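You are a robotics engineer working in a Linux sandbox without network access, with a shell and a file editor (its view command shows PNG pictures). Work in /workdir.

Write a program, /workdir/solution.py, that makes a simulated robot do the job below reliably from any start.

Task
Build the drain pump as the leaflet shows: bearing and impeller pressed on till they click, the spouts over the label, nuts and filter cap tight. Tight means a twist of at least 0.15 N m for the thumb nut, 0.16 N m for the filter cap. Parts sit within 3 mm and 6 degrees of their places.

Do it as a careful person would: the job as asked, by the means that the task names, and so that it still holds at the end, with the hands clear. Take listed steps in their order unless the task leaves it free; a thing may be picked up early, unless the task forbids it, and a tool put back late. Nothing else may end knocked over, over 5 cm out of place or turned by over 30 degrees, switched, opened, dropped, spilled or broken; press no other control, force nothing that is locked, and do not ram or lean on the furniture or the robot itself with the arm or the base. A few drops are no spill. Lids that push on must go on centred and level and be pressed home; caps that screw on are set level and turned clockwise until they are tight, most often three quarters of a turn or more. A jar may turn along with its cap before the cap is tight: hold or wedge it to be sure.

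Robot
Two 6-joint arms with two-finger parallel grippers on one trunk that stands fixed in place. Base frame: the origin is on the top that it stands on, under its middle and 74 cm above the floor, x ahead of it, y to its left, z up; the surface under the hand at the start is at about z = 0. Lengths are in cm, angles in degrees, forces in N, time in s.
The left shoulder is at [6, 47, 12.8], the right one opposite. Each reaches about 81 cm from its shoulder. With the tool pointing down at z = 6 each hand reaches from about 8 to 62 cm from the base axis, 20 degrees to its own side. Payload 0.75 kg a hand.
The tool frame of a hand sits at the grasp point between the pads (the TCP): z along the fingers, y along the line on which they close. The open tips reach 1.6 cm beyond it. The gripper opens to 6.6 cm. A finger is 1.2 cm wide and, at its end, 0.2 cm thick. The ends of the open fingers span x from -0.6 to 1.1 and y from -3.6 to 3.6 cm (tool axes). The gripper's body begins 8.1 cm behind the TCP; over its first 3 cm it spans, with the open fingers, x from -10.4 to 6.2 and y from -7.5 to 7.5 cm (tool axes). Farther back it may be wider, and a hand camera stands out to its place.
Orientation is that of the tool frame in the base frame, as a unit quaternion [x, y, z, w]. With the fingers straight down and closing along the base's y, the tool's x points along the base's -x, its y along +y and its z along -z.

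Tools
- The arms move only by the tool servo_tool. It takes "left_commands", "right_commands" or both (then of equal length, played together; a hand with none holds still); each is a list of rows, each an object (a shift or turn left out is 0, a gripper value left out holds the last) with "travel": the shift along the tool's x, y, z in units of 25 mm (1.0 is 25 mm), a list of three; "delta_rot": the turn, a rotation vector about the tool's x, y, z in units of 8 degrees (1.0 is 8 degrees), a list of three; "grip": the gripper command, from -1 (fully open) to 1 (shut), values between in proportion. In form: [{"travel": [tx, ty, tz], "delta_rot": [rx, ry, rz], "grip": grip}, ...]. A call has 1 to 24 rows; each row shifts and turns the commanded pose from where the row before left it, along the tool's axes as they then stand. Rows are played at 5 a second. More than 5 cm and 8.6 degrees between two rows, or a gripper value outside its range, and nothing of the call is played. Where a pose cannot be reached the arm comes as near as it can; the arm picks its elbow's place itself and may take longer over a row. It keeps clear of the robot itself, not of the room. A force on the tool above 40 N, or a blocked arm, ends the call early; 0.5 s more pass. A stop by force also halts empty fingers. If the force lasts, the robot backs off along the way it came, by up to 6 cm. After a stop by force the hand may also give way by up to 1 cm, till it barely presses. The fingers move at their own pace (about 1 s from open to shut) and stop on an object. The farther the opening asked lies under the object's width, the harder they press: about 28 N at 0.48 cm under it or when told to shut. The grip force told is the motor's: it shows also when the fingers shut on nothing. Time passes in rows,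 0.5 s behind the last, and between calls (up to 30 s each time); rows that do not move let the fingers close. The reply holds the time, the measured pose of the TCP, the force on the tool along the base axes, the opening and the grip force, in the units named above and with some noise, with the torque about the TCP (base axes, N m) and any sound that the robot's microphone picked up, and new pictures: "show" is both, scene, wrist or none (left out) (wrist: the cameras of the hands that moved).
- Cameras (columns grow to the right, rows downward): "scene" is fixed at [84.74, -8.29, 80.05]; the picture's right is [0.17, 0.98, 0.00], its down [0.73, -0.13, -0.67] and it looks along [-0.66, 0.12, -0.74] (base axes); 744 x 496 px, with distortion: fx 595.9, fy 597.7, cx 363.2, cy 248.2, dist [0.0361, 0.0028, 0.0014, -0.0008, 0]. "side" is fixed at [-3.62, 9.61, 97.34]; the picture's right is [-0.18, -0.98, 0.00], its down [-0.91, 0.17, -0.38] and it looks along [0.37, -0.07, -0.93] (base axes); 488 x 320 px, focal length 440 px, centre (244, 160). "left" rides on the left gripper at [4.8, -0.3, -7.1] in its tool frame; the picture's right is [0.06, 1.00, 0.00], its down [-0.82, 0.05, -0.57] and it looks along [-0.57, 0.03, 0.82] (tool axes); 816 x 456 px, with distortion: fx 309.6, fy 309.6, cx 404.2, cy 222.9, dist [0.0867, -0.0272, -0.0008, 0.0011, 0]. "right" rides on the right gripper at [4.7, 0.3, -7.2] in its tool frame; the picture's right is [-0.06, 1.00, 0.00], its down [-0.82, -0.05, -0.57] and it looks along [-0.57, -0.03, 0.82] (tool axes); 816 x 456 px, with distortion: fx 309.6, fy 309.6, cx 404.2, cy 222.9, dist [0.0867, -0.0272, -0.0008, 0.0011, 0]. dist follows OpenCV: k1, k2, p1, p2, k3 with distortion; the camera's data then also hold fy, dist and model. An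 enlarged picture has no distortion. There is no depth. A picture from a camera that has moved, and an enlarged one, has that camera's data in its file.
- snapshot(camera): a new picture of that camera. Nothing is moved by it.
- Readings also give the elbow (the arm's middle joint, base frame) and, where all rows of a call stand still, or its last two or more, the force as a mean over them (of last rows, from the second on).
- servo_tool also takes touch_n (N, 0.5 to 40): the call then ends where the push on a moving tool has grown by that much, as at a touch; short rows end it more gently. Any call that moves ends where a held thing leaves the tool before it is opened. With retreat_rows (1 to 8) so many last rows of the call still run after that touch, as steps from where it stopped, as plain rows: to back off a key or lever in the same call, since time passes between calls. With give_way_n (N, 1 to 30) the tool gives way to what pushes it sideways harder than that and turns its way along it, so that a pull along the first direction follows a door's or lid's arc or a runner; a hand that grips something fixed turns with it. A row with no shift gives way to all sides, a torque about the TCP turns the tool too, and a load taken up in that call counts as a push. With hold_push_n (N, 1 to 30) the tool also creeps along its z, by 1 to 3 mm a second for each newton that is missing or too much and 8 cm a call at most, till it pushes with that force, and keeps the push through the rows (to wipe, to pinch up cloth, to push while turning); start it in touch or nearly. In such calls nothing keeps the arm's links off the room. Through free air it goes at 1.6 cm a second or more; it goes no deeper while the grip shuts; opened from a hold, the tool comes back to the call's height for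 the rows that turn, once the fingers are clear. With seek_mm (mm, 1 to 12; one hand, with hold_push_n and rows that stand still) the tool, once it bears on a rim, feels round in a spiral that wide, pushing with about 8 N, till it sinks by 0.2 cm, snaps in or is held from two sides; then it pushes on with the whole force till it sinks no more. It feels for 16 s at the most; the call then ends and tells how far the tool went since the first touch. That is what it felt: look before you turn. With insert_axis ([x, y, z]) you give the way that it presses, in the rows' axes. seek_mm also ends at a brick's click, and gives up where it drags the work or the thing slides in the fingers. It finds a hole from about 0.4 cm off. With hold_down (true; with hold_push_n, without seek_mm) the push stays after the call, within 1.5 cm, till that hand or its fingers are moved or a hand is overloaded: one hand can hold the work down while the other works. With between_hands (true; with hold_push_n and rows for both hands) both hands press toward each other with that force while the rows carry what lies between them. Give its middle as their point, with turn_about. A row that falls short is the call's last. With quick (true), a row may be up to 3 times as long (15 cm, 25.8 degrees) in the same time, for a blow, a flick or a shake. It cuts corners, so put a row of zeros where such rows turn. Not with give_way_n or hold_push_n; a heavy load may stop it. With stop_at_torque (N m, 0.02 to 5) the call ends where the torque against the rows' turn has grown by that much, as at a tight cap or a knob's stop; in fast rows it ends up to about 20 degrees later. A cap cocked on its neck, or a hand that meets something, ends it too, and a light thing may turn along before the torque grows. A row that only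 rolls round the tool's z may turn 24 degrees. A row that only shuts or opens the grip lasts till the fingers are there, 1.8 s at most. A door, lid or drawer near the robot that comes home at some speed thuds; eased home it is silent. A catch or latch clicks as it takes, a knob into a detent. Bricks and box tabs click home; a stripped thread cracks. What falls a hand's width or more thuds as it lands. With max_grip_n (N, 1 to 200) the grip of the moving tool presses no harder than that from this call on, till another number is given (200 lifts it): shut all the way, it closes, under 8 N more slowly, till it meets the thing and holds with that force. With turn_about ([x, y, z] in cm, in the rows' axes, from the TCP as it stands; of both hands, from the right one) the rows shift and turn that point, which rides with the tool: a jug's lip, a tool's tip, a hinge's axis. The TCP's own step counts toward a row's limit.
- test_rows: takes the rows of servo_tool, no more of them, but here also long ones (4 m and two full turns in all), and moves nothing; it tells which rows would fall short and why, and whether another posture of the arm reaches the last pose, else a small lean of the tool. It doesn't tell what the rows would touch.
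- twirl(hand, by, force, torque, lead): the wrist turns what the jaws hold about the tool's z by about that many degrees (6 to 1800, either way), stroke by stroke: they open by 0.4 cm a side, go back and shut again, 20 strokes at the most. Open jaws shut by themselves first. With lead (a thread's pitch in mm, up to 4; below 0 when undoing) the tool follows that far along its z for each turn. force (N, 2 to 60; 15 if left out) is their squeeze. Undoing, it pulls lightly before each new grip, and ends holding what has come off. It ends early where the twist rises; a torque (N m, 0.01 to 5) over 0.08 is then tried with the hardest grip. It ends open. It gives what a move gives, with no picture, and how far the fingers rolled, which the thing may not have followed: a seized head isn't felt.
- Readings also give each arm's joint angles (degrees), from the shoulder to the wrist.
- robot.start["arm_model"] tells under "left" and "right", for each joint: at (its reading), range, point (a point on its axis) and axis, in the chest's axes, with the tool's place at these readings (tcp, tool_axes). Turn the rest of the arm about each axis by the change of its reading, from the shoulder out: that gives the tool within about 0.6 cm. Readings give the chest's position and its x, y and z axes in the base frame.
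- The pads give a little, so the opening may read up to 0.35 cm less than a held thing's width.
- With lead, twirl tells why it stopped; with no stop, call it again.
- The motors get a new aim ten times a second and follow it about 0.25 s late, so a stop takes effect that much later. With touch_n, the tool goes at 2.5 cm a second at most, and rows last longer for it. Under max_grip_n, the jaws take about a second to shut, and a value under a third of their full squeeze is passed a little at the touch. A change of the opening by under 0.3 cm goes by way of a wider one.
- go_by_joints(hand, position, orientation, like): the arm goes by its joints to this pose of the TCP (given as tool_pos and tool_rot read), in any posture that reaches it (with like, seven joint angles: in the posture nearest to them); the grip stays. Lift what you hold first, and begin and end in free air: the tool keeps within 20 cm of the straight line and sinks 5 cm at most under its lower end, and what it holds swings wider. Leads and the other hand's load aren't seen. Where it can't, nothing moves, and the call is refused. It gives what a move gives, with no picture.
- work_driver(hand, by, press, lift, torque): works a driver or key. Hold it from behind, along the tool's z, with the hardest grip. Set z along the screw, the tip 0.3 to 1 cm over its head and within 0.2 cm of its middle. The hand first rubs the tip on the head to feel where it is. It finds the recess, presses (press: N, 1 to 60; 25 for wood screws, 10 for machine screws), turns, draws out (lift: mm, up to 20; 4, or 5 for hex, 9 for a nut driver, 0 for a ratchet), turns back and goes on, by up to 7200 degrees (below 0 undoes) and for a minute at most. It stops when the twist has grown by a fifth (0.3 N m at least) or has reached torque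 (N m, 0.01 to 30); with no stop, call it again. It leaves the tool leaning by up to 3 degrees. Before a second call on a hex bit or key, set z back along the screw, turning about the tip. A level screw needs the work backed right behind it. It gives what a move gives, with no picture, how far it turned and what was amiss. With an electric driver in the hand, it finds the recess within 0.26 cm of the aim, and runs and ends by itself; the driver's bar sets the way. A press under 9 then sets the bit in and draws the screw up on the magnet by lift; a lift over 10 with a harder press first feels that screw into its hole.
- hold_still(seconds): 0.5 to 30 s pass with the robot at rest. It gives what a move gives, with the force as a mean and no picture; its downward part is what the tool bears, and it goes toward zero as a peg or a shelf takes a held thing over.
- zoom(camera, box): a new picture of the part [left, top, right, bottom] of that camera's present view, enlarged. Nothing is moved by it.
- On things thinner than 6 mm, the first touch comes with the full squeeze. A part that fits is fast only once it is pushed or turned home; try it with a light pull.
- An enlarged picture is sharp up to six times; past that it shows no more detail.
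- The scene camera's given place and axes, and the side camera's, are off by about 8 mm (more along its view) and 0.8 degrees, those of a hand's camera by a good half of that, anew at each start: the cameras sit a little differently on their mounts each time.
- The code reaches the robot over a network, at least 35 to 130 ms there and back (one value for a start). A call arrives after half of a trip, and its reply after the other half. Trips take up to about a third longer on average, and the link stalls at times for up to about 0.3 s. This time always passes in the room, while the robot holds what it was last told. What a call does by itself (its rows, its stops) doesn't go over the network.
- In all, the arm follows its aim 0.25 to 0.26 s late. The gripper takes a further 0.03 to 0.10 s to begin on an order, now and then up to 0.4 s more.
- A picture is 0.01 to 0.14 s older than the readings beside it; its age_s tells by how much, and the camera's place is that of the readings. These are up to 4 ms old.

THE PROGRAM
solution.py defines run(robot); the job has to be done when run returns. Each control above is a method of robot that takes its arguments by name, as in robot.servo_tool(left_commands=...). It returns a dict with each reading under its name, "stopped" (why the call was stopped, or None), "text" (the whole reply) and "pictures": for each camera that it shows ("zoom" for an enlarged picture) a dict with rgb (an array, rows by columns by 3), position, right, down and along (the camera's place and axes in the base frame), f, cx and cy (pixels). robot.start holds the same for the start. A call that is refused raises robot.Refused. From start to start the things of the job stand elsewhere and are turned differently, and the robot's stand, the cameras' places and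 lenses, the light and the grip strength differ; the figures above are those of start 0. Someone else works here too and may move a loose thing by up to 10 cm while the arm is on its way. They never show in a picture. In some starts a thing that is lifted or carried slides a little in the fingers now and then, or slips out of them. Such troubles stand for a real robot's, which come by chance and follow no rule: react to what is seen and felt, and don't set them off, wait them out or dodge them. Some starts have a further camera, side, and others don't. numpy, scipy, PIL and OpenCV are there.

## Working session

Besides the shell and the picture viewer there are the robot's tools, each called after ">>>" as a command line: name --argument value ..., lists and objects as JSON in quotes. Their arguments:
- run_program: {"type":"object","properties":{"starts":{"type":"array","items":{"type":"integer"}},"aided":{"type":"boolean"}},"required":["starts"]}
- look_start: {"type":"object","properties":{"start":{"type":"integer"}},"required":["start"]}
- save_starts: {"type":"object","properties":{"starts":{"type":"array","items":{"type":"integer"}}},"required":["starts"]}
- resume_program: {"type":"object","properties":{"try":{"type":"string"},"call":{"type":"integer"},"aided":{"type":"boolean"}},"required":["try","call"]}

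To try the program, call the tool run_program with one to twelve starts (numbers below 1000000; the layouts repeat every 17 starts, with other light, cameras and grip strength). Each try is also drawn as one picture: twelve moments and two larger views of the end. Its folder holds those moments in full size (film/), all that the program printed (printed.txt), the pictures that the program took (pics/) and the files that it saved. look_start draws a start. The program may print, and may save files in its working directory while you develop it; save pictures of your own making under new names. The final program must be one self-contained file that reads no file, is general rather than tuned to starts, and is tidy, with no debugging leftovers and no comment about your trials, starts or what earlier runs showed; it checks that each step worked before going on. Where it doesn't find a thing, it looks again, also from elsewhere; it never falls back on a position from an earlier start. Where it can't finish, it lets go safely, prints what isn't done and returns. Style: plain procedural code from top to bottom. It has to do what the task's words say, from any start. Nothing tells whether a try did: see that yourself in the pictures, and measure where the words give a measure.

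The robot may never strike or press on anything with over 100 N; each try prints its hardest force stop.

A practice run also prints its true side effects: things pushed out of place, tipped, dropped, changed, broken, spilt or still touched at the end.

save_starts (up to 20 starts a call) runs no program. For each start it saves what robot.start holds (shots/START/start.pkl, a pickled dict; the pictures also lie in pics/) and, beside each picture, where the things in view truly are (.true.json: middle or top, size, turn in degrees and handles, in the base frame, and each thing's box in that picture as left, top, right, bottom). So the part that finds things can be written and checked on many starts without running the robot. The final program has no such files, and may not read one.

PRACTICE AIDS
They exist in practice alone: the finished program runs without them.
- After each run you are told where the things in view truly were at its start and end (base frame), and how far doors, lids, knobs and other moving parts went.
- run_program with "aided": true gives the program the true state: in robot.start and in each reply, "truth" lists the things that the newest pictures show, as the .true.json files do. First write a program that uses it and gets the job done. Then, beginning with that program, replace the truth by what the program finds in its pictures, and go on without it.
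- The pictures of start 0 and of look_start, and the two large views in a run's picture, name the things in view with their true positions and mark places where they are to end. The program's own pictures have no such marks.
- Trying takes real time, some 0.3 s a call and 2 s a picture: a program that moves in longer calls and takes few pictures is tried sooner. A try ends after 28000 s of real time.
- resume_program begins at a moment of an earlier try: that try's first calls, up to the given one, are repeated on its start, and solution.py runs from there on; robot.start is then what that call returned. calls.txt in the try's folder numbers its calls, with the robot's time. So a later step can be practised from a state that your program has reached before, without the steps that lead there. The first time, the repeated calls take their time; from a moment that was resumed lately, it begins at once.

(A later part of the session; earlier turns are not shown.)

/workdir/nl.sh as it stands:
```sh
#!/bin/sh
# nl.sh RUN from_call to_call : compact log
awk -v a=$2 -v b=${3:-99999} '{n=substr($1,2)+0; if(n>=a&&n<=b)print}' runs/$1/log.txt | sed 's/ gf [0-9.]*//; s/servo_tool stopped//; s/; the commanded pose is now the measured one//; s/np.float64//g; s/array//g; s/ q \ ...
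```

```bash
cd /workdir && cat src/i_hand.py; cat src/k_main.py src/trace.py
```

```text
# ---------------------------------------------------------------- picking parts up and putting them down

ANY_TURN = range(0, 360, 15)


def make_grip(height, depth, width, opening, turns=ANY_TURN):
    """The fingers meet a part at a height on its axis, where it is so wide, and reach past that by depth."""
    return {'height': height, 'depth': depth, 'width': width, 'opening': opening, 'turns': turns}


GRIPS = {'motor': make_grip(5.1, 0.35, 5.4, 6.6, range(30, 360, 60)),
         'rotor': make_grip(5.6, 0.4, 0.6, 2.5),
         'bearing': make_grip(0.8, 0.3, 2.75, 4.2),
         'impeller': make_grip(1.0, 0.4, 1.55, 3.2, range(45, 360, 90)),
         'ring': make_grip(0.25, 0.3, 6.2, 6.6),
         'housing': make_grip(6.5, 0.5, 5.0, 6.6, [side + extra for side in (90, 270) for extra in range(-30, 31, 15)]),
         'nut': make_grip(1.0, 0.35, 2.18, 3.8),
         'filter': make_grip(4.5, 0.4, 0.48, 2.5, (0, 180)),
         'cap': make_grip(1.8, 0.5, 5.8, 6.6)}
SIDE_GRIPS = {'rotor': make_grip(2.6, 0.6, 1.9, 3.6), 'filter': make_grip(2.7, 0.8, 3.8, 5.6, range(0, 360, 10))}


def grasp_pose(grip, spin, lean):
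    """The tool's pose in the part's frame."""
    return shift(z=grip['height']) @ turn('z', spin) @ DOWN @ turn('y', lean) @ shift(-TIP[0], 0, grip['depth'] - TIP[2])


def grasps(part, leans, grip):
    """The ways to take a part as (strain, arm, grip, pose of the tool on the part), the easiest first."""
    job, options = part['job'], []
    points, blocks = obstacles(job, part), hand_blocks(grip['opening'])
    floor = min(BOARD_TOP, points_of(part)[:, 2].min() + 0.1)
    for lean in leans:
        for spin in grip['turns']:
            grasp = grasp_pose(grip, spin, lean)
            pose = pose_of(part) @ grasp
            if tilt(pose) > 125 and abs(pose[2, 1]) < 0.35:
                extra = (lean / 30) ** 2 + ((180 - tilt(pose)) / 30) ** 2 + 4 * abs(pose[2, 1])
                options += [(strain(arm, pose, blocks, points, floor) + extra, arm, grip, grasp) for arm in job['arms']
                            if reaches(arm, shift(z=2.5) @ pose) and strain(arm, pose @ shift(z=-2.5), blocks, points) < np.inf]
    return sorted((option for option in options if option[0] < np.inf), key=lambda option: option[0])


def height_over(arm, pose):
    return tool_pose(arm)[2, 3] - pose[2, 3]


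def thread_in(arm, point, mouth, goal):
    """Lines a point of the tool up with a narrow place, the mouth, and goes through it toward the goal (both tool poses)."""
    move(arm, shift(z=0.6) @ mouth, pace=1.2, rest=1)
    settle(arm, shift(z=0.6) @ mouth)
    target = apply(mouth, point)
    trim(arm, point, target, 0.07)
    tell(arm, 'trimmed %s' % target)  # DEV
    path = [lowered(arm, joints_of(arm), point, target[2] + rise) for rise in (0.2, -0.1, -0.3)]
    drive(arm, path + path_through(arm, [goal], 0.5, path[-1]), rest=1)


def descend(arm, goal):
    """Goes straight to a pose and corrects what the joints' friction leaves over, unless something is in the way."""
    move(arm, goal, pace=1.0, rest=1)
    if height_over(arm, goal) < 0.6:
        settle(arm, goal, 0.2, 2)


def holds(arm, width):
    return max(width - 0.45, 0.15) < reading(arm, 'finger_gap') < width + 0.25


def still_holds(arm):
    """Whether the part is still in the fingers; one that isn't counts as lost."""
    if arm['held'] and reading(arm, 'finger_gap') < 0.15:
        lose(arm['held'], tool_pose(arm)[:3, 3])
        arm['held'] = None
    return bool(arm['held'])


def back_off(arm, length):
    move(arm, within_reach(arm, tool_pose(arm) @ shift(z=-length)), pace=1.2, rest=1)


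def pick_up(part, arm, grip, grasp):
    """Takes a part and lifts it; tells whether it is in the fingers."""
    make_way(arm)
    planned = pose_of(part) @ grasp
    travel(arm, planned @ shift(z=-4.5), gap=grip['opening'])
    if not look(arm, part) and not look_afresh(arm, part, [2.0]):
        return False
    goal = pose_of(part) @ grasp
    if distance(goal, planned) > 1.5 or np.linalg.norm(step_between(planned, goal)[3:]) > 0.2:
        return False
    if grip['opening'] - grip['width'] < 1:
        top = min(part['model']['points'][:, 2].max() - grip['height'], 1.0) + grip['depth']
        thread_in(arm, TIP, goal @ shift(z=-top), goal)
    else:
        move(arm, goal @ shift(z=-2), pace=1.5)
        descend(arm, goal)
    tell(arm, 'down %s' % apply(goal, TIP)); truth(arm['job'], part['kind'])  # DEV
    set_gap(arm, 0)
    tell(arm, 'shut')  # DEV
    if not holds(arm, grip['width']):
        set_gap(arm, grip['opening'])
        back_off(arm, 4)
        look_afresh(arm, part)
        return False
    arm['held'], arm['hold'] = part, inverse(tool_pose(arm)) @ pose_of(part)
    arm['hold'][1, 3] -= apply(arm['hold'], (0, 0, grip['height']))[1]
    move(arm, within_reach(arm, shift(z=3) @ tool_pose(arm)), pace=1.5, rest=1)
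    return still_holds(arm)


def let_go(arm, length=3.5):
    """Opens the fingers while easing off any push, and draws them back."""
    drive(arm, [joints_of(arm)], gap=reading(arm, 'finger_gap') + 0.9, rest=2)
    arm['held'] = None
    back_off(arm, length)


def set_down_pose(arm, part, hold, spots):
    """The tool's pose that best stands a held part on one of the spots, or lays it there if it is upside down."""
    points, blocks = obstacles(arm['job'], part), hand_blocks(GRIPS[part['kind']]['opening'])
    upright = hold[2, 2] < 0.5
    for angle in (0, 12, -12, 22, -22) if upright else (80, -80):
        for spot in spots:
            poses = []
            for spin in [0] if part['kind'] == 'motor' else range(0, 360, 20):
                pose = spot @ turn('z', spin) @ inverse(hold) @ turn('y', angle)
                poses.append(shift(z=BOARD_TOP - apply(pose @ hold, part['model']['points'])[:, 2].min()) @ pose)
            costs = [strain(arm, pose, blocks, points) + strain(arm, shift(z=3) @ pose, blocks, points) for pose in poses]
            if min(costs) < np.inf:
                return poses[int(np.argmin(costs))]
    return None


def set_down(arm, spots):
    """Puts the held part down on one of the spots."""
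    part = arm['held']
    look_at_held(arm)
    goal = set_down_pose(arm, part, arm['hold'], spots)
    if goal is None:
        goal = tool_pose(arm)
    travel(arm, shift(z=2.5) @ goal)
    if not still_holds(arm):
        return
    look_at_held(arm)
    bottom = apply(goal @ arm['hold'], part['model']['points'])[:, 2].min()
    goal = shift(z=BOARD_TOP - bottom - 0.1) @ goal
    move(arm, goal, pace=0.8, rest=1)
    if height_over(arm, goal) > 0.3:
        move(arm, goal, rest=1)
    tell(arm, 'set down')  # DEV
    pose = tool_pose(arm) @ arm['hold']
    move_mark(part, swung(shift(z=BOARD_TOP - pose[2, 3]) @ pose, pose[:3, 2], UP) if tilt(pose) < 45 else pose, 0.5)
    let_go(arm, 4.5)
    look_afresh(arm, part, (0.5, 2.0))


def free_spots(part, site):
    """Places on the board where a part is clear of the others and of the pump's site, the best first."""
    job, radius = part['job'], np.hypot(*part['model']['points'][:, :2].T).max()
    points, options = np.vstack([obstacles(job, part), job['rack']]), []
    for spot in (shift(x, y, BOARD_TOP) for x in np.arange(22.5, 41, 2.5) for y in np.arange(-37.5, 38, 2.5)):
        room = min(np.linalg.norm(points[:, :2] - spot[:2, 3], axis=1).min(), distance(spot, site) - 11) - radius
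        reach = min(np.linalg.norm(spot[:2, 3] - arm['shoulder'][:2]) for arm in job['arms'])
        if room > 1.5 and reach < 52:
            options.append((8 / min(room, 7) + distance(spot, pose_of(part)) / 25, spot))
    return [spot for _, spot in sorted(options, key=lambda option: option[0])]


def relocate(part, spots):
    """Takes a part in whatever way there is and stands it on one of the spots."""
    fallen = tilt(pose_of(part)) > 45
    grip = SIDE_GRIPS.get(part['kind'], GRIPS[part['kind']]) if fallen else GRIPS[part['kind']]
    leans = (0, -10, 10) if SYMMETRY[part['kind']] == 360 else range(-150, 151, 10)
    options = grasps(part, leans, grip) or grasps(part, leans, SIDE_GRIPS.get(part['kind'], grip))
    for _, arm, grip, grasp in options[:16]:
        if set_down_pose(arm, part, inverse(grasp), spots[:3] + spots[3:60:6]) is not None:
            log('RELOCATE', part['kind'], arm['name'], _, 'lean', 180 - tilt(grasp), 'tool tilt', 180 - tilt(pose_of(part) @ grasp))  # DEV
            if pick_up(part, arm, grip, grasp):
                set_down(arm, spots[:3] + spots[3:60:6])
            return
    raise RuntimeError(f"there is no way to take the {part['kind']}")


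# ---------------------------------------------------------------- the job

def start_job(robot):
    job = {'robot': robot, 'readings': dict(robot.start), 'marks': [], 'sightings': [], 'heard': [],
           'scene': make_lens(robot.start['pictures']['scene']), 'rack': np.zeros((0, 3))}
    job['parts'] = [{'job': job, 'kind': kind, 'model': MODELS[kind], 'mark': None, 'seat': None, 'checked': False,
                     'hint': np.array([12.0, 0.0])} for kind in KIT]
    job['motor'], job['arms'] = job['parts'][0], [make_arm(job, name) for name in ('left', 'right')]
    adjust(job)
    return job


def survey(job):
    """Finds the parts, and calibrates the arms on their own fingers and on the parts."""
    scan_scene(job)
    for arm in job['arms']:
        move(arm, shift(36, np.copysign(40, arm['shoulder'][1]), 19) @ turn('y', 20) @ DOWN, pace=4.5, rest=1)
        calibrate_fingers(arm)
    find(job, [part for part in job['parts'] if part['kind'] != 'collar'])
    for part in resting_parts(job):
        if part['kind'] == 'ring':
            job['rack'] = apply(pose_of(part), 1.4 * part['model']['points'])


def workable(job, pose, spare):
    """Whether both arms reach over the motor and its posts at a pose, with so much height to spare."""
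    places = [(pose, 20.0)] + [(pose @ post, 14.0) for post in POSTS]
    return tilt(pose) < 2 and all(place[0, 3] > 19 and reaches(arm, shift(*place[:2, 3], height + spare) @ DOWN)
                                  for arm in job['arms'] for place, height in places)


def in_the_way(job, site):
    """The parts that are too near the motor's foot plate at a site."""
    plate = MODELS['motor']['solids'][0]['planes']
    plate = plate[np.abs(plate[:, 2]) < 0.5]
    return [part for part in resting_parts(job) if part is not job['motor'] and part['seat'] is None
            and (apply(inverse(site), points_of(part)) @ plate[:, :3].T + plate[:, 3]).max(axis=1).min()
            < (0.9 if part['kind'] == 'collar' else 2.0)]


def place_motor(job):
    """Stands the motor level where both arms reach it, after clearing that site."""
    motor = job['motor']
    sites = [shift(x, y, BOARD_TOP) @ turn('z', spin) for x in (23, 24.5, 26) for y in (-1.5, 0, 1.5) for spin in ANY_TURN]
    sites = [site for site in sites if workable(job, site, 2.0)]
    for _ in range(14):
        if not find(job, [motor]):
            raise RuntimeError('the motor is nowhere to be seen')
        if workable(job, pose_of(motor), 0.0):
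            return
        ways = grasps(motor, (0, -10, 10), GRIPS['motor'])[:6]
        costs = [sum(9 if part['kind'] in ('collar', 'ring') else 1 for part in in_the_way(job, site))
                 + distance(site, shift(23.5)) / 5 + np.linalg.norm(step_between(pose_of(motor), site)[3:]) / 8
                 + 20 * all(strain(arm, site @ grasp, HAND_BODY, TRUNK) == np.inf for _, arm, _, grasp in ways) for site in sites]
        site = sites[int(np.argmin(costs))]
        blockers = [part for part in in_the_way(job, site) if part['kind'] != 'collar']
        log('SITE', site[:2, 3], heading(site[:3, 0]), len(sites), [part['kind'] for part in blockers])  # DEV
        if blockers:
            relocate(blockers[0], free_spots(blockers[0], site))
        else:
            relocate(motor, [site])


def withdraw(job):
    """Puts down what the hands still hold and takes them clear."""
    for arm in sorted(job['arms'], key=lambda arm: not arm['held']):
        if still_holds(arm):
            set_down(arm, free_spots(arm['held'], shift()))
        park(arm)


def run(robot):
    job = start_job(robot)
    steps = ['motor', 'rotor', 'bearing', 'impeller', 'ring', 'housing', 'nut', 'nut', 'nut', 'filter', 'cap']
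    posts = list(POSTS)
    steps, posts = job.get('extra', (steps, posts))  # DEV
    try:
        survey(job)
        while steps:
            checkpoint(job, steps[0], steps, posts)  # DEV
            if steps[0] == 'motor':
                place_motor(job)
            else:
                part, site = fit_part(job, steps[0], posts if steps[0] == 'nut' else [shift()])
                posts = [post for post in posts if post is not site]
                if steps[0] == 'housing':
                    job['motor']['model'] = HOUSED_MOTOR
                    job['parts'] = [other for other in job['parts'] if other['seat'] is None]
                if steps[0] in THREADS:
                    fasten(job, part, site)
            steps.pop(0)
    except (RuntimeError, robot.Refused) as trouble:
        print(f"Stopped because {trouble}. Not done: {', '.join(steps)}.")
    withdraw(job)
    finish(job, steps)  # DEV
# ---- dev only
import pickle, os, time as _time
np.set_printoptions(precision=2, suppress=True, linewidth=220)
_T = {'n': 0, 'job': None, 'calls': 0, 't0': _time.time()}
_NAMES = {'pump motor': 'motor', 'magnet rotor': 'rotor', 'brass bearing': 'bearing', 'impeller': 'impeller', 'seal ring': 'ring', 'pump housing': 'housing', 'thumb nut': 'nut', 'fluff filter': 'filter', 'filter cap': 'cap'}
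_DEG = np.array([1, 1, 1, 57.3, 57.3, 57.3])
def truth_pose(t):
    n = _NAMES[t['name']]
    return shift(t['centre'][0], t['centre'][1], max(t['foot_top_z'][0], 0.5)) @ turn('z', t['yaw']) @ shift(y={'motor': -1.1, 'housing': 0.1}.get(n, 0))
def log(*a):
    with open('log.txt', 'a') as f: print('[%d %.0fs]' % (_T['calls'], _T['job']['readings'].get('time_s', 0) if _T['job'] else 0), *[('%.2f' % x if isinstance(x, float) else x) for x in a], file=f)
def trace(name, view, items, fit=None, expected=None):
    _T['n'] += 1
    text = '%03d %s' % (_T['n'], name)
    if fit: text += ' s=%.2f n=%d' % (fit['score'], fit['count'])
    log(' #' + text, *((fit['pose'][:3, 3], 'tilt %.1f' % tilt(fit['pose'])) if fit else ()), *(('d', step_between(expected, fit['pose']) * _DEG) if expected is not None else ()))
    os.makedirs('tr', exist_ok=True)
    pts = []
    for k, (m, p) in enumerate(items):
        pts.append(project(view, apply(p, visible_edges(m, p, view, view['screens'])[0])))
    ok, jpg = cv2.imencode('.jpg', view['image'].astype('uint8'), [cv2.IMWRITE_JPEG_QUALITY, 96, cv2.IMWRITE_JPEG_SAMPLING_FACTOR, cv2.IMWRITE_JPEG_SAMPLING_FACTOR_444])
    with open('trace.pkl', 'ab') as f:
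        pickle.dump({'n': _T['n'], 'text': text, 'name': name, 'jpg': jpg, 'pts': pts, 'poses': [p for m, p in items], 'expected': expected, 'fit': fit,
                     'gap': _T.get('gap'), 'view': {k: v for k, v in view.items() if k not in ('image', 'fields', 'screens', 'arm', 'colours')}}, f)
_call0, _hand_view0 = call, hand_view
def hand_view(arm, picture):
    _T['gap'] = reading(arm, 'finger_gap')
    return _hand_view0(arm, picture)
def call(job, tool, **a):
    _T['job'] = job; _T['calls'] += 1
    r = _call0(job, tool, **a)
    extra = [l for l in r['text'].split('\n') if not l.startswith(('left_', 'right_', 'time_s', 'chest', 'left joints', 'right joints', 'stops so far')) and 'times; it has' not in l and l != r['stopped']]
    if extra or r['stopped']: log('   !', tool, r['stopped'], extra)
    return r
def tell(arm, text=''):
    p = tool_pose(arm); h = p @ arm['hold'] if arm['held'] else p @ shift(*TIP) @ DOWN
    log('  ', text, arm['name'], h[:3, 3], 'axis', h[:2, 2] * 57.3, 'gap', reading(arm, 'finger_gap'), 'gf', reading(arm, 'gripper_force'), 'F', reading(arm, 'force'), 'T', reading(arm, 'wrist_torque'), 'q', joints_of(arm).round(1))
def truth(job, *kinds):
    for t in job['readings'].get('truth', []):
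        if _NAMES.get(t['name']) in kinds: log('   TRUTH', t['name'], t['centre'], t['yaw'], t['tilt'], t['foot_top_z'])
def checkpoint(job, name, *extra):
    robot = job.pop('robot'); job['readings'].pop('pictures', 0); job['extra'] = extra
    with open('ck_%s_%d.pkl' % (name, _T['calls']), 'wb') as f: pickle.dump((job, _T['calls'], _T['n']), f)
    job['robot'] = robot
    log('CHECKPOINT', name, 'real %.0f cpu %.0f' % (_time.time() - _T['t0'], _time.process_time()))
def watch(job, name, place, *kinds):
    for cam in ('scene',):
        pic = job['scene'] if 'scene' in job else job.setdefault('scene', {k: v for k, v in make_view(job['robot'].start['pictures'][cam]).items() if k != 'image'})
        x, y = project(pic, np.asarray(place)); x = np.clip(x, 63, pic['size'][0] - 63); y = np.clip(y, 43, pic['size'][1] - 43)
        trace(name, make_view(call(job, 'zoom', camera=cam, box=[int(x - 62), int(y - 42), int(x + 62), int(y + 42)])['pictures']['zoom']), [])
    truth(job, *kinds)
def restore(robot, path):
    job, _T['calls'], _T['n'] = pickle.load(open(path, 'rb'))
    job['robot'] = robot; _T['job'] = job
    return job
def watch_truth(arm, *kinds):
    if 'truth' in arm['job']['readings']:
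        call(arm['job'], 'snapshot', camera=arm['name']); p = tool_pose(arm)[:3, 3]
        log('   TRUTH', *[(t['name'][-5:], t['centre'], t['yaw']) for t in arm['job']['readings']['truth'] if _NAMES.get(t['name']) in kinds and np.linalg.norm((t['centre'] - p)[:2]) < (10 if 'motor' in t['name'] else 4)])
def finish(job, steps):
    log('FINISH', steps, 'real %.0f cpu %.0f' % (_time.time() - _T['t0'], _time.process_time()))
_lose0, _visit0 = lose, visit
def lose(part, place): log('LOSE', part['kind'], place); _lose0(part, place)
def visit(job, points, arm=None):
    arm = _visit0(job, points, arm); log('VISIT', arm['name'], points.mean(axis=0), tool_pose(arm)[:3, 3]); return arm
cv2.setNumThreads(1)
```

```bash
cd /workdir && cat src/j_fit.py
```

```text
# ---------------------------------------------------------------- fitting parts to the pump

# The height of each part over the motor's foot where it first meets the pump, and where it comes to rest.
HEIGHTS = {'rotor': (4.59, 0.6), 'bearing': (6.8, 4.25), 'impeller': (6.8, 5.5), 'ring': (5.4, 4.59),
           'housing': (6.2, 4.56), 'nut': (9.3, 8.62), 'filter': (12.15, 8.05), 'cap': (12.15, 11.8)}
CLICKING = ('bearing', 'impeller')


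def fitting_turn(arm, kind, site, hold):
    """The strain and the turn about the site's axis with which the arm best fits a part that it holds so."""
    entry, seat = HEIGHTS[kind]
    place = pose_of(arm['job']['motor']) @ site
    points, blocks = obstacles(arm['job']), hand_blocks(min(GRIPS[kind]['width'] + 0.8, 6.6))
    options = []
    for spin in [0] if kind == 'housing' else ANY_TURN:
        low, high = (place @ shift(z=height) @ turn('z', spin) @ inverse(hold) for height in (seat + 0.35, entry + 1.2))
        options.append((strain(arm, low, blocks, points) if reaches(arm, high) else np.inf, spin))
    return min(options)


def press_home(arm, seat, clicks):
    """Pushes down toward a pose of the tool, ever harder while the click that is due isn't heard."""
    for beyond in (0.6, 0.6, 0.6) if clicks else (0.5,):
        depth = max(height_over(arm, seat), 0) + beyond
        move(arm, shift(z=-depth) @ tool_pose(arm), pace=0.6, rest=1, pressing=True)
        tell(arm, 'pressed %.2f' % height_over(arm, seat))  # DEV
        if 'snap' in arm['job']['heard'] or reading(arm, 'force')[2] > 24 or height_over(arm, seat) < -0.35:
            break


def insert(arm, site):
    """Lowers the held part onto its site and presses it home; tells whether it went in."""
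    job, kind = arm['job'], arm['held']['kind']
    motor, (entry, seat) = job['motor'], HEIGHTS[kind]
    for _ in range(4):
        if not find(job, [motor]):
            return False
        cost, spin = fitting_turn(arm, kind, site, arm['hold'])
        if cost == np.inf:
            return False
        make_way(arm)
        travel(arm, pose_of(motor) @ site @ shift(z=entry + 2) @ turn('z', spin) @ inverse(arm['hold']))
        if not still_holds(arm):
            return False
        look_at_held(arm)
        before = pose_of(motor)
        if not look_afresh(arm, motor) or distance(pose_of(motor), before) > 1:
            continue
        mouth = pose_of(motor) @ site @ shift(z=entry) @ turn('z', spin) @ inverse(arm['hold'])
        thread_in(arm, arm['hold'][:3, 3], mouth, shift(z=-min(entry - seat + 0.3, 1.1)) @ mouth)
        tell(arm, 'entered %.2f' % height_over(arm, mouth)); truth(job, kind, 'motor')  # DEV
        if kind != 'cap' and height_over(arm, mouth) > -0.45 and still_holds(arm):
            servo(arm, [{}] * 3, seek_mm=4, hold_push_n=5)
            arm['lag'] = np.zeros(6)
            tell(arm, 'sought %.2f' % height_over(arm, mouth))  # DEV
        if not still_holds(arm):
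            return False
        if kind == 'cap' or height_over(arm, mouth) < -0.45:
            press_home(arm, shift(z=seat - entry) @ mouth, kind in CLICKING)
            return True
        move(arm, shift(z=1.5) @ mouth, pace=1, rest=1)
    return False


def tamp(arm, part):
    """Presses a part on the shaft home with the fingertips."""
    top = pose_of(part) @ shift(z=part['model']['points'][:, 2].max())
    goal = shift(*top[:3, 3] - apply(tool_pose(arm), TIP)) @ tool_pose(arm)
    set_gap(arm, GRIPS[part['kind']]['width'] - 1.3)
    thread_in(arm, TIP, shift(z=0.6) @ goal, goal)
    press_home(arm, goal, True)
    back_off(arm, 3.5)


def misfit(arm, part):
    """How a part sits on the pump, as its pose in its seat's frame; None if it can't be seen there."""
    job = arm['job']
    for attempt in range(2):
        if attempt:
            if not find(job, [job['motor']]):
                raise RuntimeError('the pump is nowhere to be seen')
            visit(job, points_of(part), arm)
        if look_afresh(arm, job['motor']) and (pose := look_at_fitted(arm, part)) is not None:
            return pose
    return None


def sits_right(kind, pose):
    return (np.hypot(*pose[:2, 3]) < 0.28 and pose[2, 3] < 0.28 and tilt(pose) < (3 if kind in ('ring', 'housing', 'cap') else 6)
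            and (kind != 'housing' or abs(heading(pose[:3, 0])) < 4))


def leave_fitted(arm, site):
    """Lets go of the part on its seat and checks it; tells whether it sits there."""
    job, part = arm['job'], arm['held']
    kind, seat = part['kind'], site @ shift(z=HEIGHTS[part['kind']][1])
    felt = inverse(pose_of(job['motor']) @ seat) @ tool_pose(arm) @ arm['hold']
    let_go(arm)
    part['seat'] = seat
    pose = misfit(arm, part)
    for _ in range(2):
        if kind in CLICKING and located(part) and (job['heard'].count('snap') <= job['heard'].count('pop')):
            tamp(arm, part)
            pose = misfit(arm, part)
    log('MISFIT', kind, 'felt', felt[:3, 3], 'seen', None if pose is None else (pose[:3, 3], round(tilt(pose), 1))); truth(job, kind, 'motor')  # DEV
    if pose is None and felt[2, 3] > 0.35:
        lose(part, tool_pose(arm)[:3, 3])
    elif pose is not None and not sits_right(kind, pose):
        move_mark(part, pose_of(part) @ pose, 0.3)
    return part['seat'] is not None


def plan_fit(job, kind, sites):
    """The easiest way to take a part of this kind straight to one of the sites, as (part, arm, grip, grasp, site)."""
    options = []
    for part in resting_parts(job):
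        if part['kind'] == kind and part['seat'] is None and tilt(pose_of(part)) < 5 and pose_of(part)[2, 3] < BOARD_TOP + 2:
            options += [(cost + fitting_turn(arm, kind, site, inverse(grasp))[0], part, arm, grip, grasp, site)
                        for cost, arm, grip, grasp in grasps(part, [0], GRIPS[kind])[:12 if kind == 'housing' else 3]
                        for site in sites]
    best = min(options, key=lambda option: option[0], default=[np.inf])
    return best[1:] if best[0] < np.inf else None


def fit_part(job, kind, sites):
    """Puts a part of this kind on one of the sites of the pump; gives the part and the site."""
    motor = job['motor']
    for _ in range(9):
        part = max((part for part in job['parts'] if part['kind'] == kind and part['seat'] is None), key=located)
        if not find(job, [motor, part]) and not find(job, [motor, part]):
            raise RuntimeError(f"the {kind if located(motor) else 'motor'} is nowhere to be seen")
        plan = plan_fit(job, kind, sites)
        if plan is None:
            relocate(part, free_spots(part, pose_of(motor)))
            continue
        part, arm, grip, grasp, site = plan
        log('FIT', kind, arm['name'])  # DEV
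        if pick_up(part, arm, grip, grasp):
            job['heard'] = []
            if insert(arm, site):
                if leave_fitted(arm, site):
                    return part, site
            elif still_holds(arm):
                set_down(arm, free_spots(part, tool_pose(arm)))
    raise RuntimeError(f"the {kind} won't go on")


# ---------------------------------------------------------------- screwing the nuts and the cap down

# The fingertips' height over the motor's foot, a stroke's angle, the opening between strokes, how far the hand is aimed
# down to keep the pump from turning along, the thread's pitch, and the part's height when it is tight.
THREADS = {'nut': {'tips': 9.0, 'stroke': 90, 'opening': 2.8, 'press': 1.1, 'pitch': 0.1, 'tight': 8.02},
           'cap': {'tips': 12.6, 'stroke': 200, 'opening': 6.6, 'press': 0.8, 'pitch': 0.3, 'tight': 10.9}}
SNUG_TWIST, TIGHT_TWIST = 0.08, 0.19


def rolls(angle, step=23.5, gap=None):
    count = int(np.ceil(abs(angle) / step))
    rows = [{'delta_rot': [0, 0, angle / count / 8]} for _ in range(count)]
    return rows if gap is None else [rows[0] | {'grip': grip_for(gap)}] + rows[1:]


def slide(offset):
    return [{'travel': (np.asarray(offset) / 2.5).tolist()}]


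def screwing_pose(job, kind, site):
    """The arm that best turns a nut or the cap, and its tool's pose in the motor's frame in the middle of a stroke."""
    thread, options = THREADS[kind], []
    for arm in job['arms']:
        for spin in (90, 270) if kind == 'nut' else ANY_TURN:
            middle = site @ shift(z=thread['tips'] + TIP[2]) @ turn('z', spin) @ DOWN @ shift(x=-TIP[0] / 2)
            ends = [pose_of(job['motor']) @ middle @ shift(z=-2.5) @ turn('z', share * thread['stroke']) for share in (-0.5, 0, 0.5)]
            cost = sum(strain(arm, pose, HAND_BODY, TRUNK) for pose in ends) + distance(tool_pose(arm), ends[0]) / 10
            options.append((cost, arm, middle))
    cost, arm, middle = min(options, key=lambda option: option[0])
    if cost == np.inf:
        raise RuntimeError(f'no hand can turn the {kind}')
    return arm, middle


def pressed_stroke(arm, thread, lead_in, idle):
    """Turns on in short steps while pressing the pump down; gives the greatest twist, or goes back if the part is still loose."""
    rows, turned, twists = lead_in + [{'grip': 1}, {}] + slide((0, 0, thread['press'])), 0, [0.0]
    while max(twists) < TIGHT_TWIST + 0.05 and turned < (64 if max(twists) < SNUG_TWIST else 88):
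        angle = 16 if max(twists) < SNUG_TWIST else 6
        stopped = servo(arm, rows + rolls(angle, 8))['stopped']
        if stopped or reading(arm, 'finger_gap') < thread['opening'] - 1.3:
            return None
        rows, turned = [], turned + angle
        twists.append(reading(arm, 'wrist_torque')[2] - idle)
        tell(arm, 'step %.2f' % twists[-1])  # DEV
        if sum(twist > TIGHT_TWIST for twist in twists) > 1:
            break
    if max(twists) < SNUG_TWIST:
        servo(arm, slide((0, 0, -thread['press'])) + [{}] + rolls(-turned, gap=thread['opening']))
    return max(twists)


def screw_down(arm, part, middle, rise):
    """Turns a nut or the cap that is rise too high clockwise, in strokes about a pose of the tool; tells whether it came tight."""
    thread = THREADS[part['kind']]
    travel(arm, shift(z=2.5) @ middle, gap=thread['opening'] + 1)
    thread_in(arm, TIP, shift(z=1.3 if part['kind'] == 'nut' else 2.1) @ middle, middle)
    tell(arm, 'straddle %s' % apply(middle, TIP))  # DEV
    slacken(arm)
    servo(arm, rolls(-thread['stroke'] / 2, gap=thread['opening']))
    stroke = rolls(thread['stroke'], gap=0) + [{}] + rolls(-thread['stroke'], gap=thread['opening'])
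    loose, idle, pressed = 360 * rise / thread['pitch'], [], 0
    while pressed < 10:
        idle.append(-reading(arm, 'wrist_torque')[2])
        seen = look_at_fitted(arm, part, 0.3)
        if seen is None:
            return False
        offset = np.r_[(inverse(tool_pose(arm)) @ pose_of(part) @ seen)[:2, 3] - TIP[:2] / 2, height_over(arm, middle)]
        tell(arm, 'offset %s' % offset); watch_truth(arm, part['kind'], 'motor')  # DEV
        if np.abs(offset).max() > 0.9:
            return False
        strokes = int(min(loose // thread['stroke'], 23 // len(stroke))) if pressed else 0
        if strokes > 0:
            loose -= strokes * thread['stroke']
            if servo(arm, slide(0.6 * offset) + stroke * strokes, stop_at_torque=0.05)['stopped']:
                return False
        else:
            twist = pressed_stroke(arm, thread, slide(0.6 * offset), np.median(idle))
            if twist is None or twist >= SNUG_TWIST:
                return twist is not None and twist > TIGHT_TWIST
            loose, pressed = loose - 64, pressed + 1
    return False


def fasten(job, part, site):
    """Screws a nut or the cap that rests on its thread down until it is tight and seen to be home."""
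    kind = part['kind']
    part['seat'], rise = site @ shift(z=THREADS[kind]['tight']), HEIGHTS[kind][1] - THREADS[kind]['tight']
    for _ in range(4):
        arm, middle = screwing_pose(job, kind, site)
        make_way(arm)
        tight = screw_down(arm, part, pose_of(job['motor']) @ middle, rise)
        let_go(arm, 4)
        pose = misfit(arm, part)
        log('FASTENED', kind, tight, None if pose is None else (pose[:3, 3], round(tilt(pose), 1))); watch_truth(arm, kind, 'motor')  # DEV
        if tight and (pose is None or sits_right(kind, pose)):
            return
        rise = 0.0 if pose is None else pose[2, 3] - 0.06
    raise RuntimeError(f"the {kind} won't come tight")
```

```bash
cd /workdir && grep -n "CHECKPOINT" runs/020_start3/log.txt; a=$(grep "CHECKPOINT cap" runs/020_start3/log.txt | sed 's/\[//; s/ .*//'); W=230 ./nl.sh 020_start3 $a | grep -v "#[0-9]* motor" | cut -c1-200 | head -120
```

```text
51:[56 49s] CHECKPOINT motor real 152 cpu 20
72:[84 88s] CHECKPOINT rotor real 226 cpu 23
90:[104 113s] CHECKPOINT bearing real 270 cpu 24
116:[134 152s] CHECKPOINT impeller real 340 cpu 26
136:[151 176s] CHECKPOINT ring real 388 cpu 27
157:[170 217s] CHECKPOINT housing real 463 cpu 29
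175:[188 248s] CHECKPOINT nut real 511 cpu 30
336:[334 438s] CHECKPOINT nut real 1008 cpu 39
472:[453 611s] CHECKPOINT nut real 1429 cpu 47
618:[581 796s] CHECKPOINT filter real 1904 cpu 55
636:[599 821s] CHECKPOINT cap real 1946 cpu 57
[599 821s] #169 fitted filter s=0.71 n=152 [23.24 0.3 8.67] tilt 1.2 d [-0.03 0.08 -0.28 1.34 -0.12 91.3 ]
[599 821s] MISFIT filter felt [-0. -0.01 0.03] seen (([ 0.05, -0.06, -0.28]), (1.3))
[599 821s] CHECKPOINT cap real 1946 cpu 57
[599 821s] FIT cap right
[601 826s] #170 cap s=0.55 n=376 [ 37.99 -37.11 0.76] tilt 0.4 d [ 0.07 -0.06 -0.14 -0.16 0.39 -0.06]
[603 829s] trimmed [ 37.93 -37.09 3.67] right [ 38. -37.06 4.25] axis [-0.07 0.06] gap 6.54 F [-5.7, -3.6, -0.5] T [0.06, -0.05, 0.04] q6 -4.4
[604 831s] down [ 37.93 -37.09 2.17] right [ 37.99 -37.1 2.26] axis [ 0.1 -0.25] gap 6.54 F [0.6, 0.2, 3.3] T [0.05, 0.12, 0.01] q6 -4.3
[605 833s] shut right [ 37.98 -37.11 2.22] axis [ 0.1 -0.25] gap 5.50 F [2.3, 1.6, 5.8] T [-0.01, 0.29, 0.0] q6 
[608 840s] #171 held cap s=0.62 n=399 [22.8 0.16 15.01] tilt 1.1 d [ 0.01 0.04 -0.09 -0.34 0.45 0.23]
[614 846s] trimmed [23.22 0.23 13.05] right [23.25 0.22 13.85] axis [-0.26 -0.12] gap 5.50 F [-4.6, -13.3, -4.9] T [0.11, 0.03, 0.05] q6 -0.4
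[615 848s] entered -0.39 right [23.22 0.3 12.67] axis [-0.2 -0.22] gap 5.50 F [5.4, 13.8, 5.4] T [-0.29, 0.25, 0.09] q6 -0.3
[616 849s] pressed -0.04 right [23.24 0.33 12.66] axis [-0.43 -0.91] gap 5.50 F [4.0, 10.6, 8.8] T [-0.36, 0.15, 0.06] q6 -0.4
[620 851s] #174 fitted cap s=0.67 n=416 [23.22 0.21 12.66] tilt 0.4 d [-0.01 0.02 -0.04 0.24 0.46 74.97]
[620 851s] MISFIT cap felt [ 0.01 -0.1 -0.04] seen (([ 0.01, -0.01, -0.04]), (0.4))
[625 858s] trimmed [23.18 0.06 15.6 ] right [23.11 0.07 16.01] axis [0.11 0.1 ] gap 6.40 F [5.7, 13.8, 3.3] T [-0.06, 0.1, 0.08] q6 -1.3
[626 860s] straddle [23.18 0.06 13.5 ] right [23.25 0.02 13.44] axis [-0.19 0.58] gap 6.40 F [5.1, 13.4, 3.0] T [-0.11, -0.01, -0.07] q6 -1.8
[629 863s] #175 fitted cap s=0.54 n=378 [23.18 0.19 12.66] tilt 0.2 d [-0.04 -0. 0.86 -0.1 -0.09 75.91]
[629 863s] offset [-0.21 0.17 -0.3 ] right [23.57 0.31 13.2 ] axis [0.08 0.49] gap 6.40 F [0.4, 3.3, -1.2] T [0.06, -0.08, -0.05] q6 -101.2
[630 863s] ! snapshot None ['taken']
[630 863s] TRUTH ('motor', [23.2, -0.6, 5.6], 162.0) ('r cap', [23.5, 0.5, 14.7], 56.0)
[631 865s] step 0.12 right [23.5 0.13 13.19] axis [0.03 0.02] gap 5.71 F [3.2, 9.3, 7.6] T [-0.63, 0.2, 0.17] q6 -86.4
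[632 866s] step 0.08 right [23.47 0.09 13.18] axis [0. 0.02] gap 5.70 F [-0.9, -4.7, 1.1] T [-0.23, 0.29, 0.13] q6 -80.1
[633 867s] step 0.05 right [23.46 0.06 13.19] axis [0.03 0.13] gap 5.70 F [-2.1, -4.8, 0.9] T [-0.14, 0.29, 0.1] q6 -73.9
[634 867s] step 0.06 right [23.44 0.04 13.18] axis [0.03 0.12] gap 5.70 F [-1.1, -4.6, -0.2] T [-0.17, 0.31, 0.11] q6 
[635 868s] step 0.07 right [23.42 0.01 13.17] axis [0.03 0.1 ] gap 5.70 F [-1.1, -4.8, -0.2] T [-0.05, 0.28, 0.12] q6 -61.9
[636 869s] step 0.07 right [23.4 0. 13.16] axis [-0.01 -0.02] gap 5.70 F [3.5, 6.4, 6.9] T [-0.56, 0.38, 0.12] q6 -56.1
[637 870s] step 0.09 right [23.37 -0.02 13.15] axis [0.05 0.05] gap 5.70 F [4.0, 8.3, 7.1] T [-0.57, 0.41, 0.14] q6 -50.2
[638 870s] step 0.10 right [23.35 -0.04 13.16] axis [-0.04 0.07] gap 5.70 F [-1.5, -6.7, -0.5] T [-0.02, 0.43, 0.15] q6 -44.3
[639 871s] step 0.08 right [23.31 -0.05 13.14] axis [0.13 0.04] gap 5.70 F [0.2, -0.9, 0.2] T [-0.22, 0.49, 0.13] q6 -38.2
[640 872s] step 0.08 right [23.28 -0.05 13.13] axis [0.05 0.06] gap 5.70 F [2.1, 3.1, 6.1] T [-0.33, 0.46, 0.13] q6 -32.2
[641 873s] step 0.07 right [23.24 -0.06 13.12] axis [ 0.06 -0.01] gap 5.70 F [-1.0, -4.5, 0.3] T [0.02, 0.4, 0.12] q6 -26.3
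[642 874s] step 0.09 right [23.21 -0.06 13.12] axis [-0.02 -0. ] gap 5.70 F [0.1, -5.0, 0.1] T [0.1, 0.37, 0.14] q6 -20.2
[643 874s] step 0.06 right [23.17 -0.07 13.12] axis [-0. 0.07] gap 5.70 F [-3.4, -9.5, 0.1] T [0.28, 0.28, 0.11] q6 -14.1
[647 878s] #177 fitted cap s=0.65 n=417 [23.25 0.2 12.59] tilt 0.5 d [ -0.01 0.01 0.79 0.05 0.96 166.54]
[647 878s] FASTENED cap False (([ 0.01, -0.01, 0.79]), (0.4))
[648 878s] ! snapshot None ['taken']
[648 878s] TRUTH ('motor', [23.2, -0.6, 5.6], 162.0) ('r cap', [23.5, 0.5, 14.6], -31.0)
[654 885s] trimmed [23.21 0.05 15.6 ] right [23.18 -0.1 16.52] axis [0.15 0.24] gap 6.60 F [-0.8, -0.5, -2.2] T [0.04, -0.07, 0.0] q6 -0.7
[655 888s] straddle [23.21 0.05 13.5 ] right [23.5 0.23 13.35] axis [-0.28 0.1 ] gap 6.60 F [5.5, 13.0, 2.7] T [-0.09, 0.11, -0.02] q6 -1.5
[658 890s] #178 fitted cap s=0.62 n=399 [23.25 0.19 12.59] tilt 0.2 d [-0.01 -0. 0.79 0.2 -0.11 0.1 ]
[658 890s] offset [-0.34 0.34 -0.37] right [23.78 0.45 13.13] axis [-0.29 0.29] gap 6.60 F [2.2, 8.3, 1.0] T [-0.09, -0.02, -0.05] q6 -100.9
[659 890s] ! snapshot None ['taken']
[659 890s] TRUTH ('motor', [23.2, -0.6, 5.6], 162.0) ('r cap', [23.5, 0.5, 14.6], -19.0)
[660 892s] step 0.08 right [23.68 0.06 13.11] axis [-0.34 -0.02] gap 5.61 F [0.4, -0.1, 0.9] T [0.03, -0.11, 0.13] q6 -85.6
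[661 893s] step 0.11 right [23.64 0.03 13.1 ] axis [-0.35 0. ] gap 5.61 F [2.3, 5.9, 5.3] T [-0.1, 0.01, 0.16] q6 -79.8
[662 894s] step 0.05 right [23.62 -0.02 13.1 ] axis [-0.48 0.06] gap 5.61 F [2.9, 4.0, 3.9] T [0.0, 0.0, 0.1] q6 -73.5
[663 895s] step 0.03 right [23.59 -0.05 13.09] axis [-0.48 0.08] gap 5.61 F [0.5, 0.3, 3.0] T [-0.01, 0.02, 0.08] q6 -67.6
[664 896s] step 0.08 right [23.59 -0.09 13.08] axis [-0.42 0.19] gap 5.61 F [-2.2, -6.1, 0.4] T [0.02, 0.04, 0.13] q6 -61.8
[665 896s] step 0.05 right [23.54 -0.09 13.07] axis [-0.31 0.13] gap 5.61 F [-0.7, -4.7, 0.1] T [0.02, 0.04, 0.1] q6 -55.7
[666 897s] step 0.06 right [23.49 -0.12 13.07] axis [-0.31 0.12] gap 5.61 F [-0.8, -0.6, -0.6] T [-0.07, 0.06, 0.11] q6 -49.4
[667 898s] step 0.10 right [23.4 -0.16 13.08] axis [-0.23 0.19] gap 5.61 F [2.3, 1.6, 4.2] T [-0.44, 0.28, 0.15] q6 -43.7
[668 899s] step 0.07 right [23.36 -0.17 13.08] axis [-0.21 0.15] gap 5.61 F [-1.8, -7.5, -0.5] T [-0.23, 0.16, 0.12] q6 -37.7
[669 900s] step 0.06 right [23.31 -0.19 13.07] axis [-0.2 0.1] gap 5.61 F [-3.8, -9.9, 0.3] T [0.04, 0.16, 0.11] q6 -31.5
[670 900s] step 0.06 right [23.28 -0.15 13.07] axis [-0.19 0.05] gap 5.61 F [1.6, 2.5, 3.1] T [-0.16, 0.17, 0.11] q6 -25.8
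[671 901s] step 0.07 right [23.23 -0.15 13.07] axis [-0.09 0.07] gap 5.61 F [-0.8, -4.0, 0.1] T [0.01, 0.07, 0.12] q6 -19.8
[672 902s] step 0.10 right [23.19 -0.12 13.03] axis [0. 0.06] gap 5.61 F [-0.4, -2.6, 0.8] T [-0.08, 0.39, 0.15] q6 -13.7
[676 905s] #180 fitted cap s=0.69 n=386 [23.27 0.33 12.52] tilt 0.5 d [ 0. 0. 0.72 -0.41 0.37 92.96]
[676 905s] FASTENED cap False (([-0. , -0. , 0.72]), (0.3))
[677 905s] ! snapshot None ['taken']
[677 905s] TRUTH ('motor', [23.2, -0.5, 5.6], 162.0) ('r cap', [23.5, 0.6, 14.5], -106.0)
[680 910s] trimmed [23.22 0.18 15.6 ] right [23.2 0.14 15.86] axis [0.3 0.46] gap 6.51 F [1.9, 3.7, 3.1] T [0.03, -0.08, -0.1] q6 -1.2
[681 912s] straddle [23.22 0.18 13.5 ] right [23.08 0.09 13.32] axis [-0.11 0.61] gap 6.51 F [5.3, 13.5, 2.3] T [-0.03, 0.11, 0.0] q6 -0.6
[684 915s] #181 fitted cap s=0.56 n=395 [23.25 0.31 12.55] tilt 0.2 d [-0.02 -0.01 0.75 -0.12 -0.02 94.49]
[684 915s] offset [-0.1 0.07 -0.2 ] right [23.51 0.34 13.3 ] axis [-0.17 0.48] gap 6.51 F [-0.6, -3.1, -2.8] T [0.07, 0.01, -0.08] q6 -99.9
[685 915s] ! snapshot None ['taken']
[685 915s] TRUTH ('motor', [23.2, -0.5, 5.6], 162.0) ('r cap', [23.5, 0.6, 14.5], -106.0)
[686 917s] step 0.03 right [23.5 0.26 13.28] axis [-0.21 0.04] gap 5.65 F [3.4, 7.9, 8.5] T [-0.56, 0.19, 0.11] q6 -85.3
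[687 918s] step 0.05 right [23.46 0.19 13.26] axis [-0.22 -0.01] gap 5.65 F [2.3, 6.9, 7.1] T [-0.54, 0.35, 0.13] q6 -69.2
[688 919s] step 0.06 right [23.41 0.15 13.24] axis [-0.23 -0.11] gap 5.65 F [2.6, 8.3, 6.7] T [-0.44, 0.39, 0.14] q6 -53.3
[689 920s] step 0.02 right [23.31 0.14 13.21] axis [-0.1 -0.09] gap 5.65 F [4.6, 8.1, 6.9] T [-0.37, 0.26, 0.1] q6 -37.4
[691 922s] #182 fitted cap s=0.61 n=405 [23.24 0.2 12.49] tilt 0.4 d [-0.03 -0.12 0.69 0.25 -0.35 28.94]
[691 922s] offset [-0.09 -0.02 -0.02] right [23.47 0.15 13.47] axis [-0.06 0.36] gap 6.60 F [-1.7, -4.0, -1.9] T [-0.02, -0.02, -0.03] q6 -99.9
[692 922s] ! snapshot None ['taken']
[692 922s] TRUTH ('motor', [23.2, -0.6, 5.6], 162.0) ('r cap', [23.5, 0.5, 14.5], -170.0)
[694 930s] #183 fitted cap s=0.57 n=408 [23.07 0.13 12.35] tilt 0.4 d [-0.2 -0.2 0.56 -0.01 -0.27 48.76]
[694 930s] offset [-0.16 0.38 0.16] right [23.44 0.44 13.66] axis [-0.13 -0.1 ] gap 6.60 F [-0.2, 0.7, -0.5] T [0.05, -0.02, -0.04] q6 -99.8
[695 930s] ! snapshot None ['taken']
[695 930s] TRUTH ('motor', [22.9, -0.7, 5.6], 157.0) ('r cap', [23.3, 0.4, 14.4], 29.0)
[697 937s] #184 fitted cap s=0.58 n=406 [22.93 0.19 12.23] tilt 0.5 d [-0.34 -0.13 0.43 0.33 -0.32 30.45]
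[697 937s] offset [-0.19 0.11 -0.19] right [23.29 0.24 13.31] axis [-0.21 0.14] gap 6.60 F [2.3, 7.2, 1.4] T [-0.04, 0.06, -0.06] q6 
[698 937s] ! snapshot None ['taken']
[698 937s] TRUTH ('motor', [22.1, 0.1, 5.6], 104.0) ('r cap', [23.2, 0.4, 14.2], -168.0)
[700 944s] #185 fitted cap s=0.65 n=377 [22.65 0.19 12.12] tilt 0.7 d [-0.62 -0.13 0.33 0.37 -0.55 19.13]
[700 944s] offset [-0.36 0.03 -0.22] right [23.15 0.14 13.28] axis [-0.3 0.49] gap 6.60 F [1.3, 5.2, -0.2] T [-0.05, 0.07, -0.06] q6 -99.6
[701 944s] ! snapshot None ['taken']
[701 944s] TRUTH ('motor', [21.8, 0.4, 5.6], 93.0) ('r cap', [22.9, 0.5, 14.1], 0.0)
[702 947s] step 0.06 right [23.09 0. 13.29] axis [-0.29 0.28] gap 5.62 F [2.4, 5.4, 5.5] T [-0.33, 0.22, 0.12] q6 -84.4
[703 948s] step 0.08 right [23.01 -0.11 13.27] axis [-0.37 0.28] gap 5.62 F [-1.4, -6.3, 0.7] T [-0.24, 0.16, 0.14] q6 -68.7
[704 949s] step 0.07 right [22.96 -0.14 13.25] axis [-0.3 0.13] gap 5.62 F [4.3, 7.8, 7.4] T [-0.62, 0.19, 0.13] q6 -62.8
[705 950s] step 0.09 right [22.92 -0.18 13.25] axis [-0.24 0.23] gap 5.61 F [-0.2, -1.3, 1.5] T [-0.27, 0.26, 0.15] q6 -56.8
[706 950s] step 0.05 right [22.91 -0.24 13.26] axis [-0.16 0.31] gap 5.61 F [-2.3, -8.2, -0.2] T [-0.09, 0.16, 0.11] q6 -50.8
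[707 951s] step 0.12 right [22.86 -0.26 13.26] axis [-0.14 0.28] gap 5.61 F [-2.7, -9.2, 0.3] T [0.0, 0.13, 0.18] q6 -44.9
[708 952s] step 0.05 right [22.8 -0.27 13.25] axis [-0.05 0.33] gap 5.61 F [-2.7, -8.4, -0.5] T [0.04, 0.2, 0.11] q6 -38.7
[709 953s] step 0.06 right [22.71 -0.28 13.24] axis [0.04 0.36] gap 5.61 F [-2.1, -8.6, -0.3] T [0.0, 0.28, 0.12] q6 -32.5
[710 953s] step 0.09 right [22.65 -0.28 13.23] axis [0.06 0.45] gap 5.61 F [-0.7, -2.9, 1.7] T [-0.22, 0.55, 0.15] q6 -26.5
[711 954s] step 0.09 right [22.63 -0.25 13.22] axis [-0.08 0.22] gap 5.61 F [-0.6, -5.1, 0.3] T [0.07, 0.52, 0.15] q6 -20.4
[712 955s] step 0.07 right [22.58 -0.24 13.22] axis [-0.05 0.3 ] gap 5.61 F [0.3, -1.3, 0.3] T [-0.14, 0.58, 0.13] q6 -14.5
[713 956s] step 0.09 right [22.53 -0.2 13.19] axis [0.07 0.29] gap 5.61 F [0.5, -1.5, -0.7] T [-0.03, 0.5, 0.15] q6 -8.7
[717 959s] #187 rough motor s=0.29 n=364 [22.56 0.33 0.68] tilt 0.3 d [-0.72 0.04 -0.22 0.16 0.41 28.38]
[718 959s] LOSE motor [23.28 0.3 0.9 ]
[728 959s] #189 found motor s=0.55 n=1107 [23.22 1.48 0.57] tilt 0.1
[729 978s] VISIT right [23.76 1.52 5.86] [22.56 -5.34 18.77]
[730 978s] #190 rough motor s=0.62 n=682 [22.6 0.25 0.9 ] tilt 0.5 d [-0.61 -1.24 0.32 -0.24 0.26 -0.28]
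[732 981s] VISIT right [22.63 0.31 14.08] [ 20.59 -11.59 21.35]
[734 981s] #193 fitted cap s=0.78 n=409 [22.7 0.34 11.98] tilt 0.3 d [ 0.05 0.02 0.18 0.28 -0.1 -4.45]
[734 981s] FASTENED cap False (([ 0.02, -0.05, 0.18]), (0.3))
[735 981s] ! snapshot None ['taken']
[735 981s] TRUTH
[739 987s] trimmed [22.62 0.17 15.6 ] right [22.64 0.14 15.88] axis [-0.11 0.44] gap 6.51 F [0.9, 5.7, 3.9] T [-0.07, 0.1, 0.03] q6 -7.4
[740 990s] straddle [22.62 0.17 13.5 ] right [22.67 0.22 13.48] axis [0.18 0.23] gap 6.51 F [5.7, 14.0, 2.0] T [-0.07, -0.02, 0.0] q6 -6.8
[743 992s] #194 fitted cap s=0.61 n=408 [22.64 0.26 12.02] tilt 0.3 d [ -0.01 -0.06 0.22 -0.09 -0.39 177.75]
[743 992s] offset [-0.21 0.33 -0.12] right [23.03 0.57 13.38] axis [0.15 0.06] gap 6.51 F [0.5, 1.6, -1.1] T [0.05, -0.11, -0.07] q6 -106.3
[744 992s] ! snapshot None ['taken']
[744 992s] TRUTH ('motor', [21.8, 0.4, 5.6], 93.0) ('r cap', [23.0, 0.6, 14.0], -91.0)
[745 994s] step 0.07 right [22.97 0.37 13.38] axis [-0.05 -0.38] gap 5.69 F [3.6, 7.7, 5.3] T [-0.56, 0.14, 0.14] q6 -91.4
[746 996s] step 0.08 right [22.92 0.29 13.37] axis [-0.13 -0.44] gap 5.69 F [2.0, 3.4, 2.9] T [-0.46, 0.23, 0.15] q6 -75.2
[747 996s] step 0.02 right [22.85 0.21 13.36] axis [ 0.02 -0.38] gap 5.69 F [3.2, 5.3, 3.2] T [-0.33, 0.16, 0.09] q6 -59.6
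[748 997s] step 0.04 right [22.78 0.18 13.34] axis [ 0.02 -0.46] gap 5.69 F [2.4, 5.0, 2.9] T [-0.23, 0.1, 0.11] q6 -43.4
[750 999s] #195 fitted cap s=0.57 n=414 [22.57 0.14 11.96] tilt 0.4 d [ -0.08 -0.18 0.16 -0.28 -0.47 112.49]
[750 999s] offset [-0.09 0.05 0.03] right [22.81 0.18 13.53] axis [0.27 0.28] gap 6.60 F [-1.1, -3.7, -2.7] T [0.0, 0.05, -0.01] q6 -106.1
```

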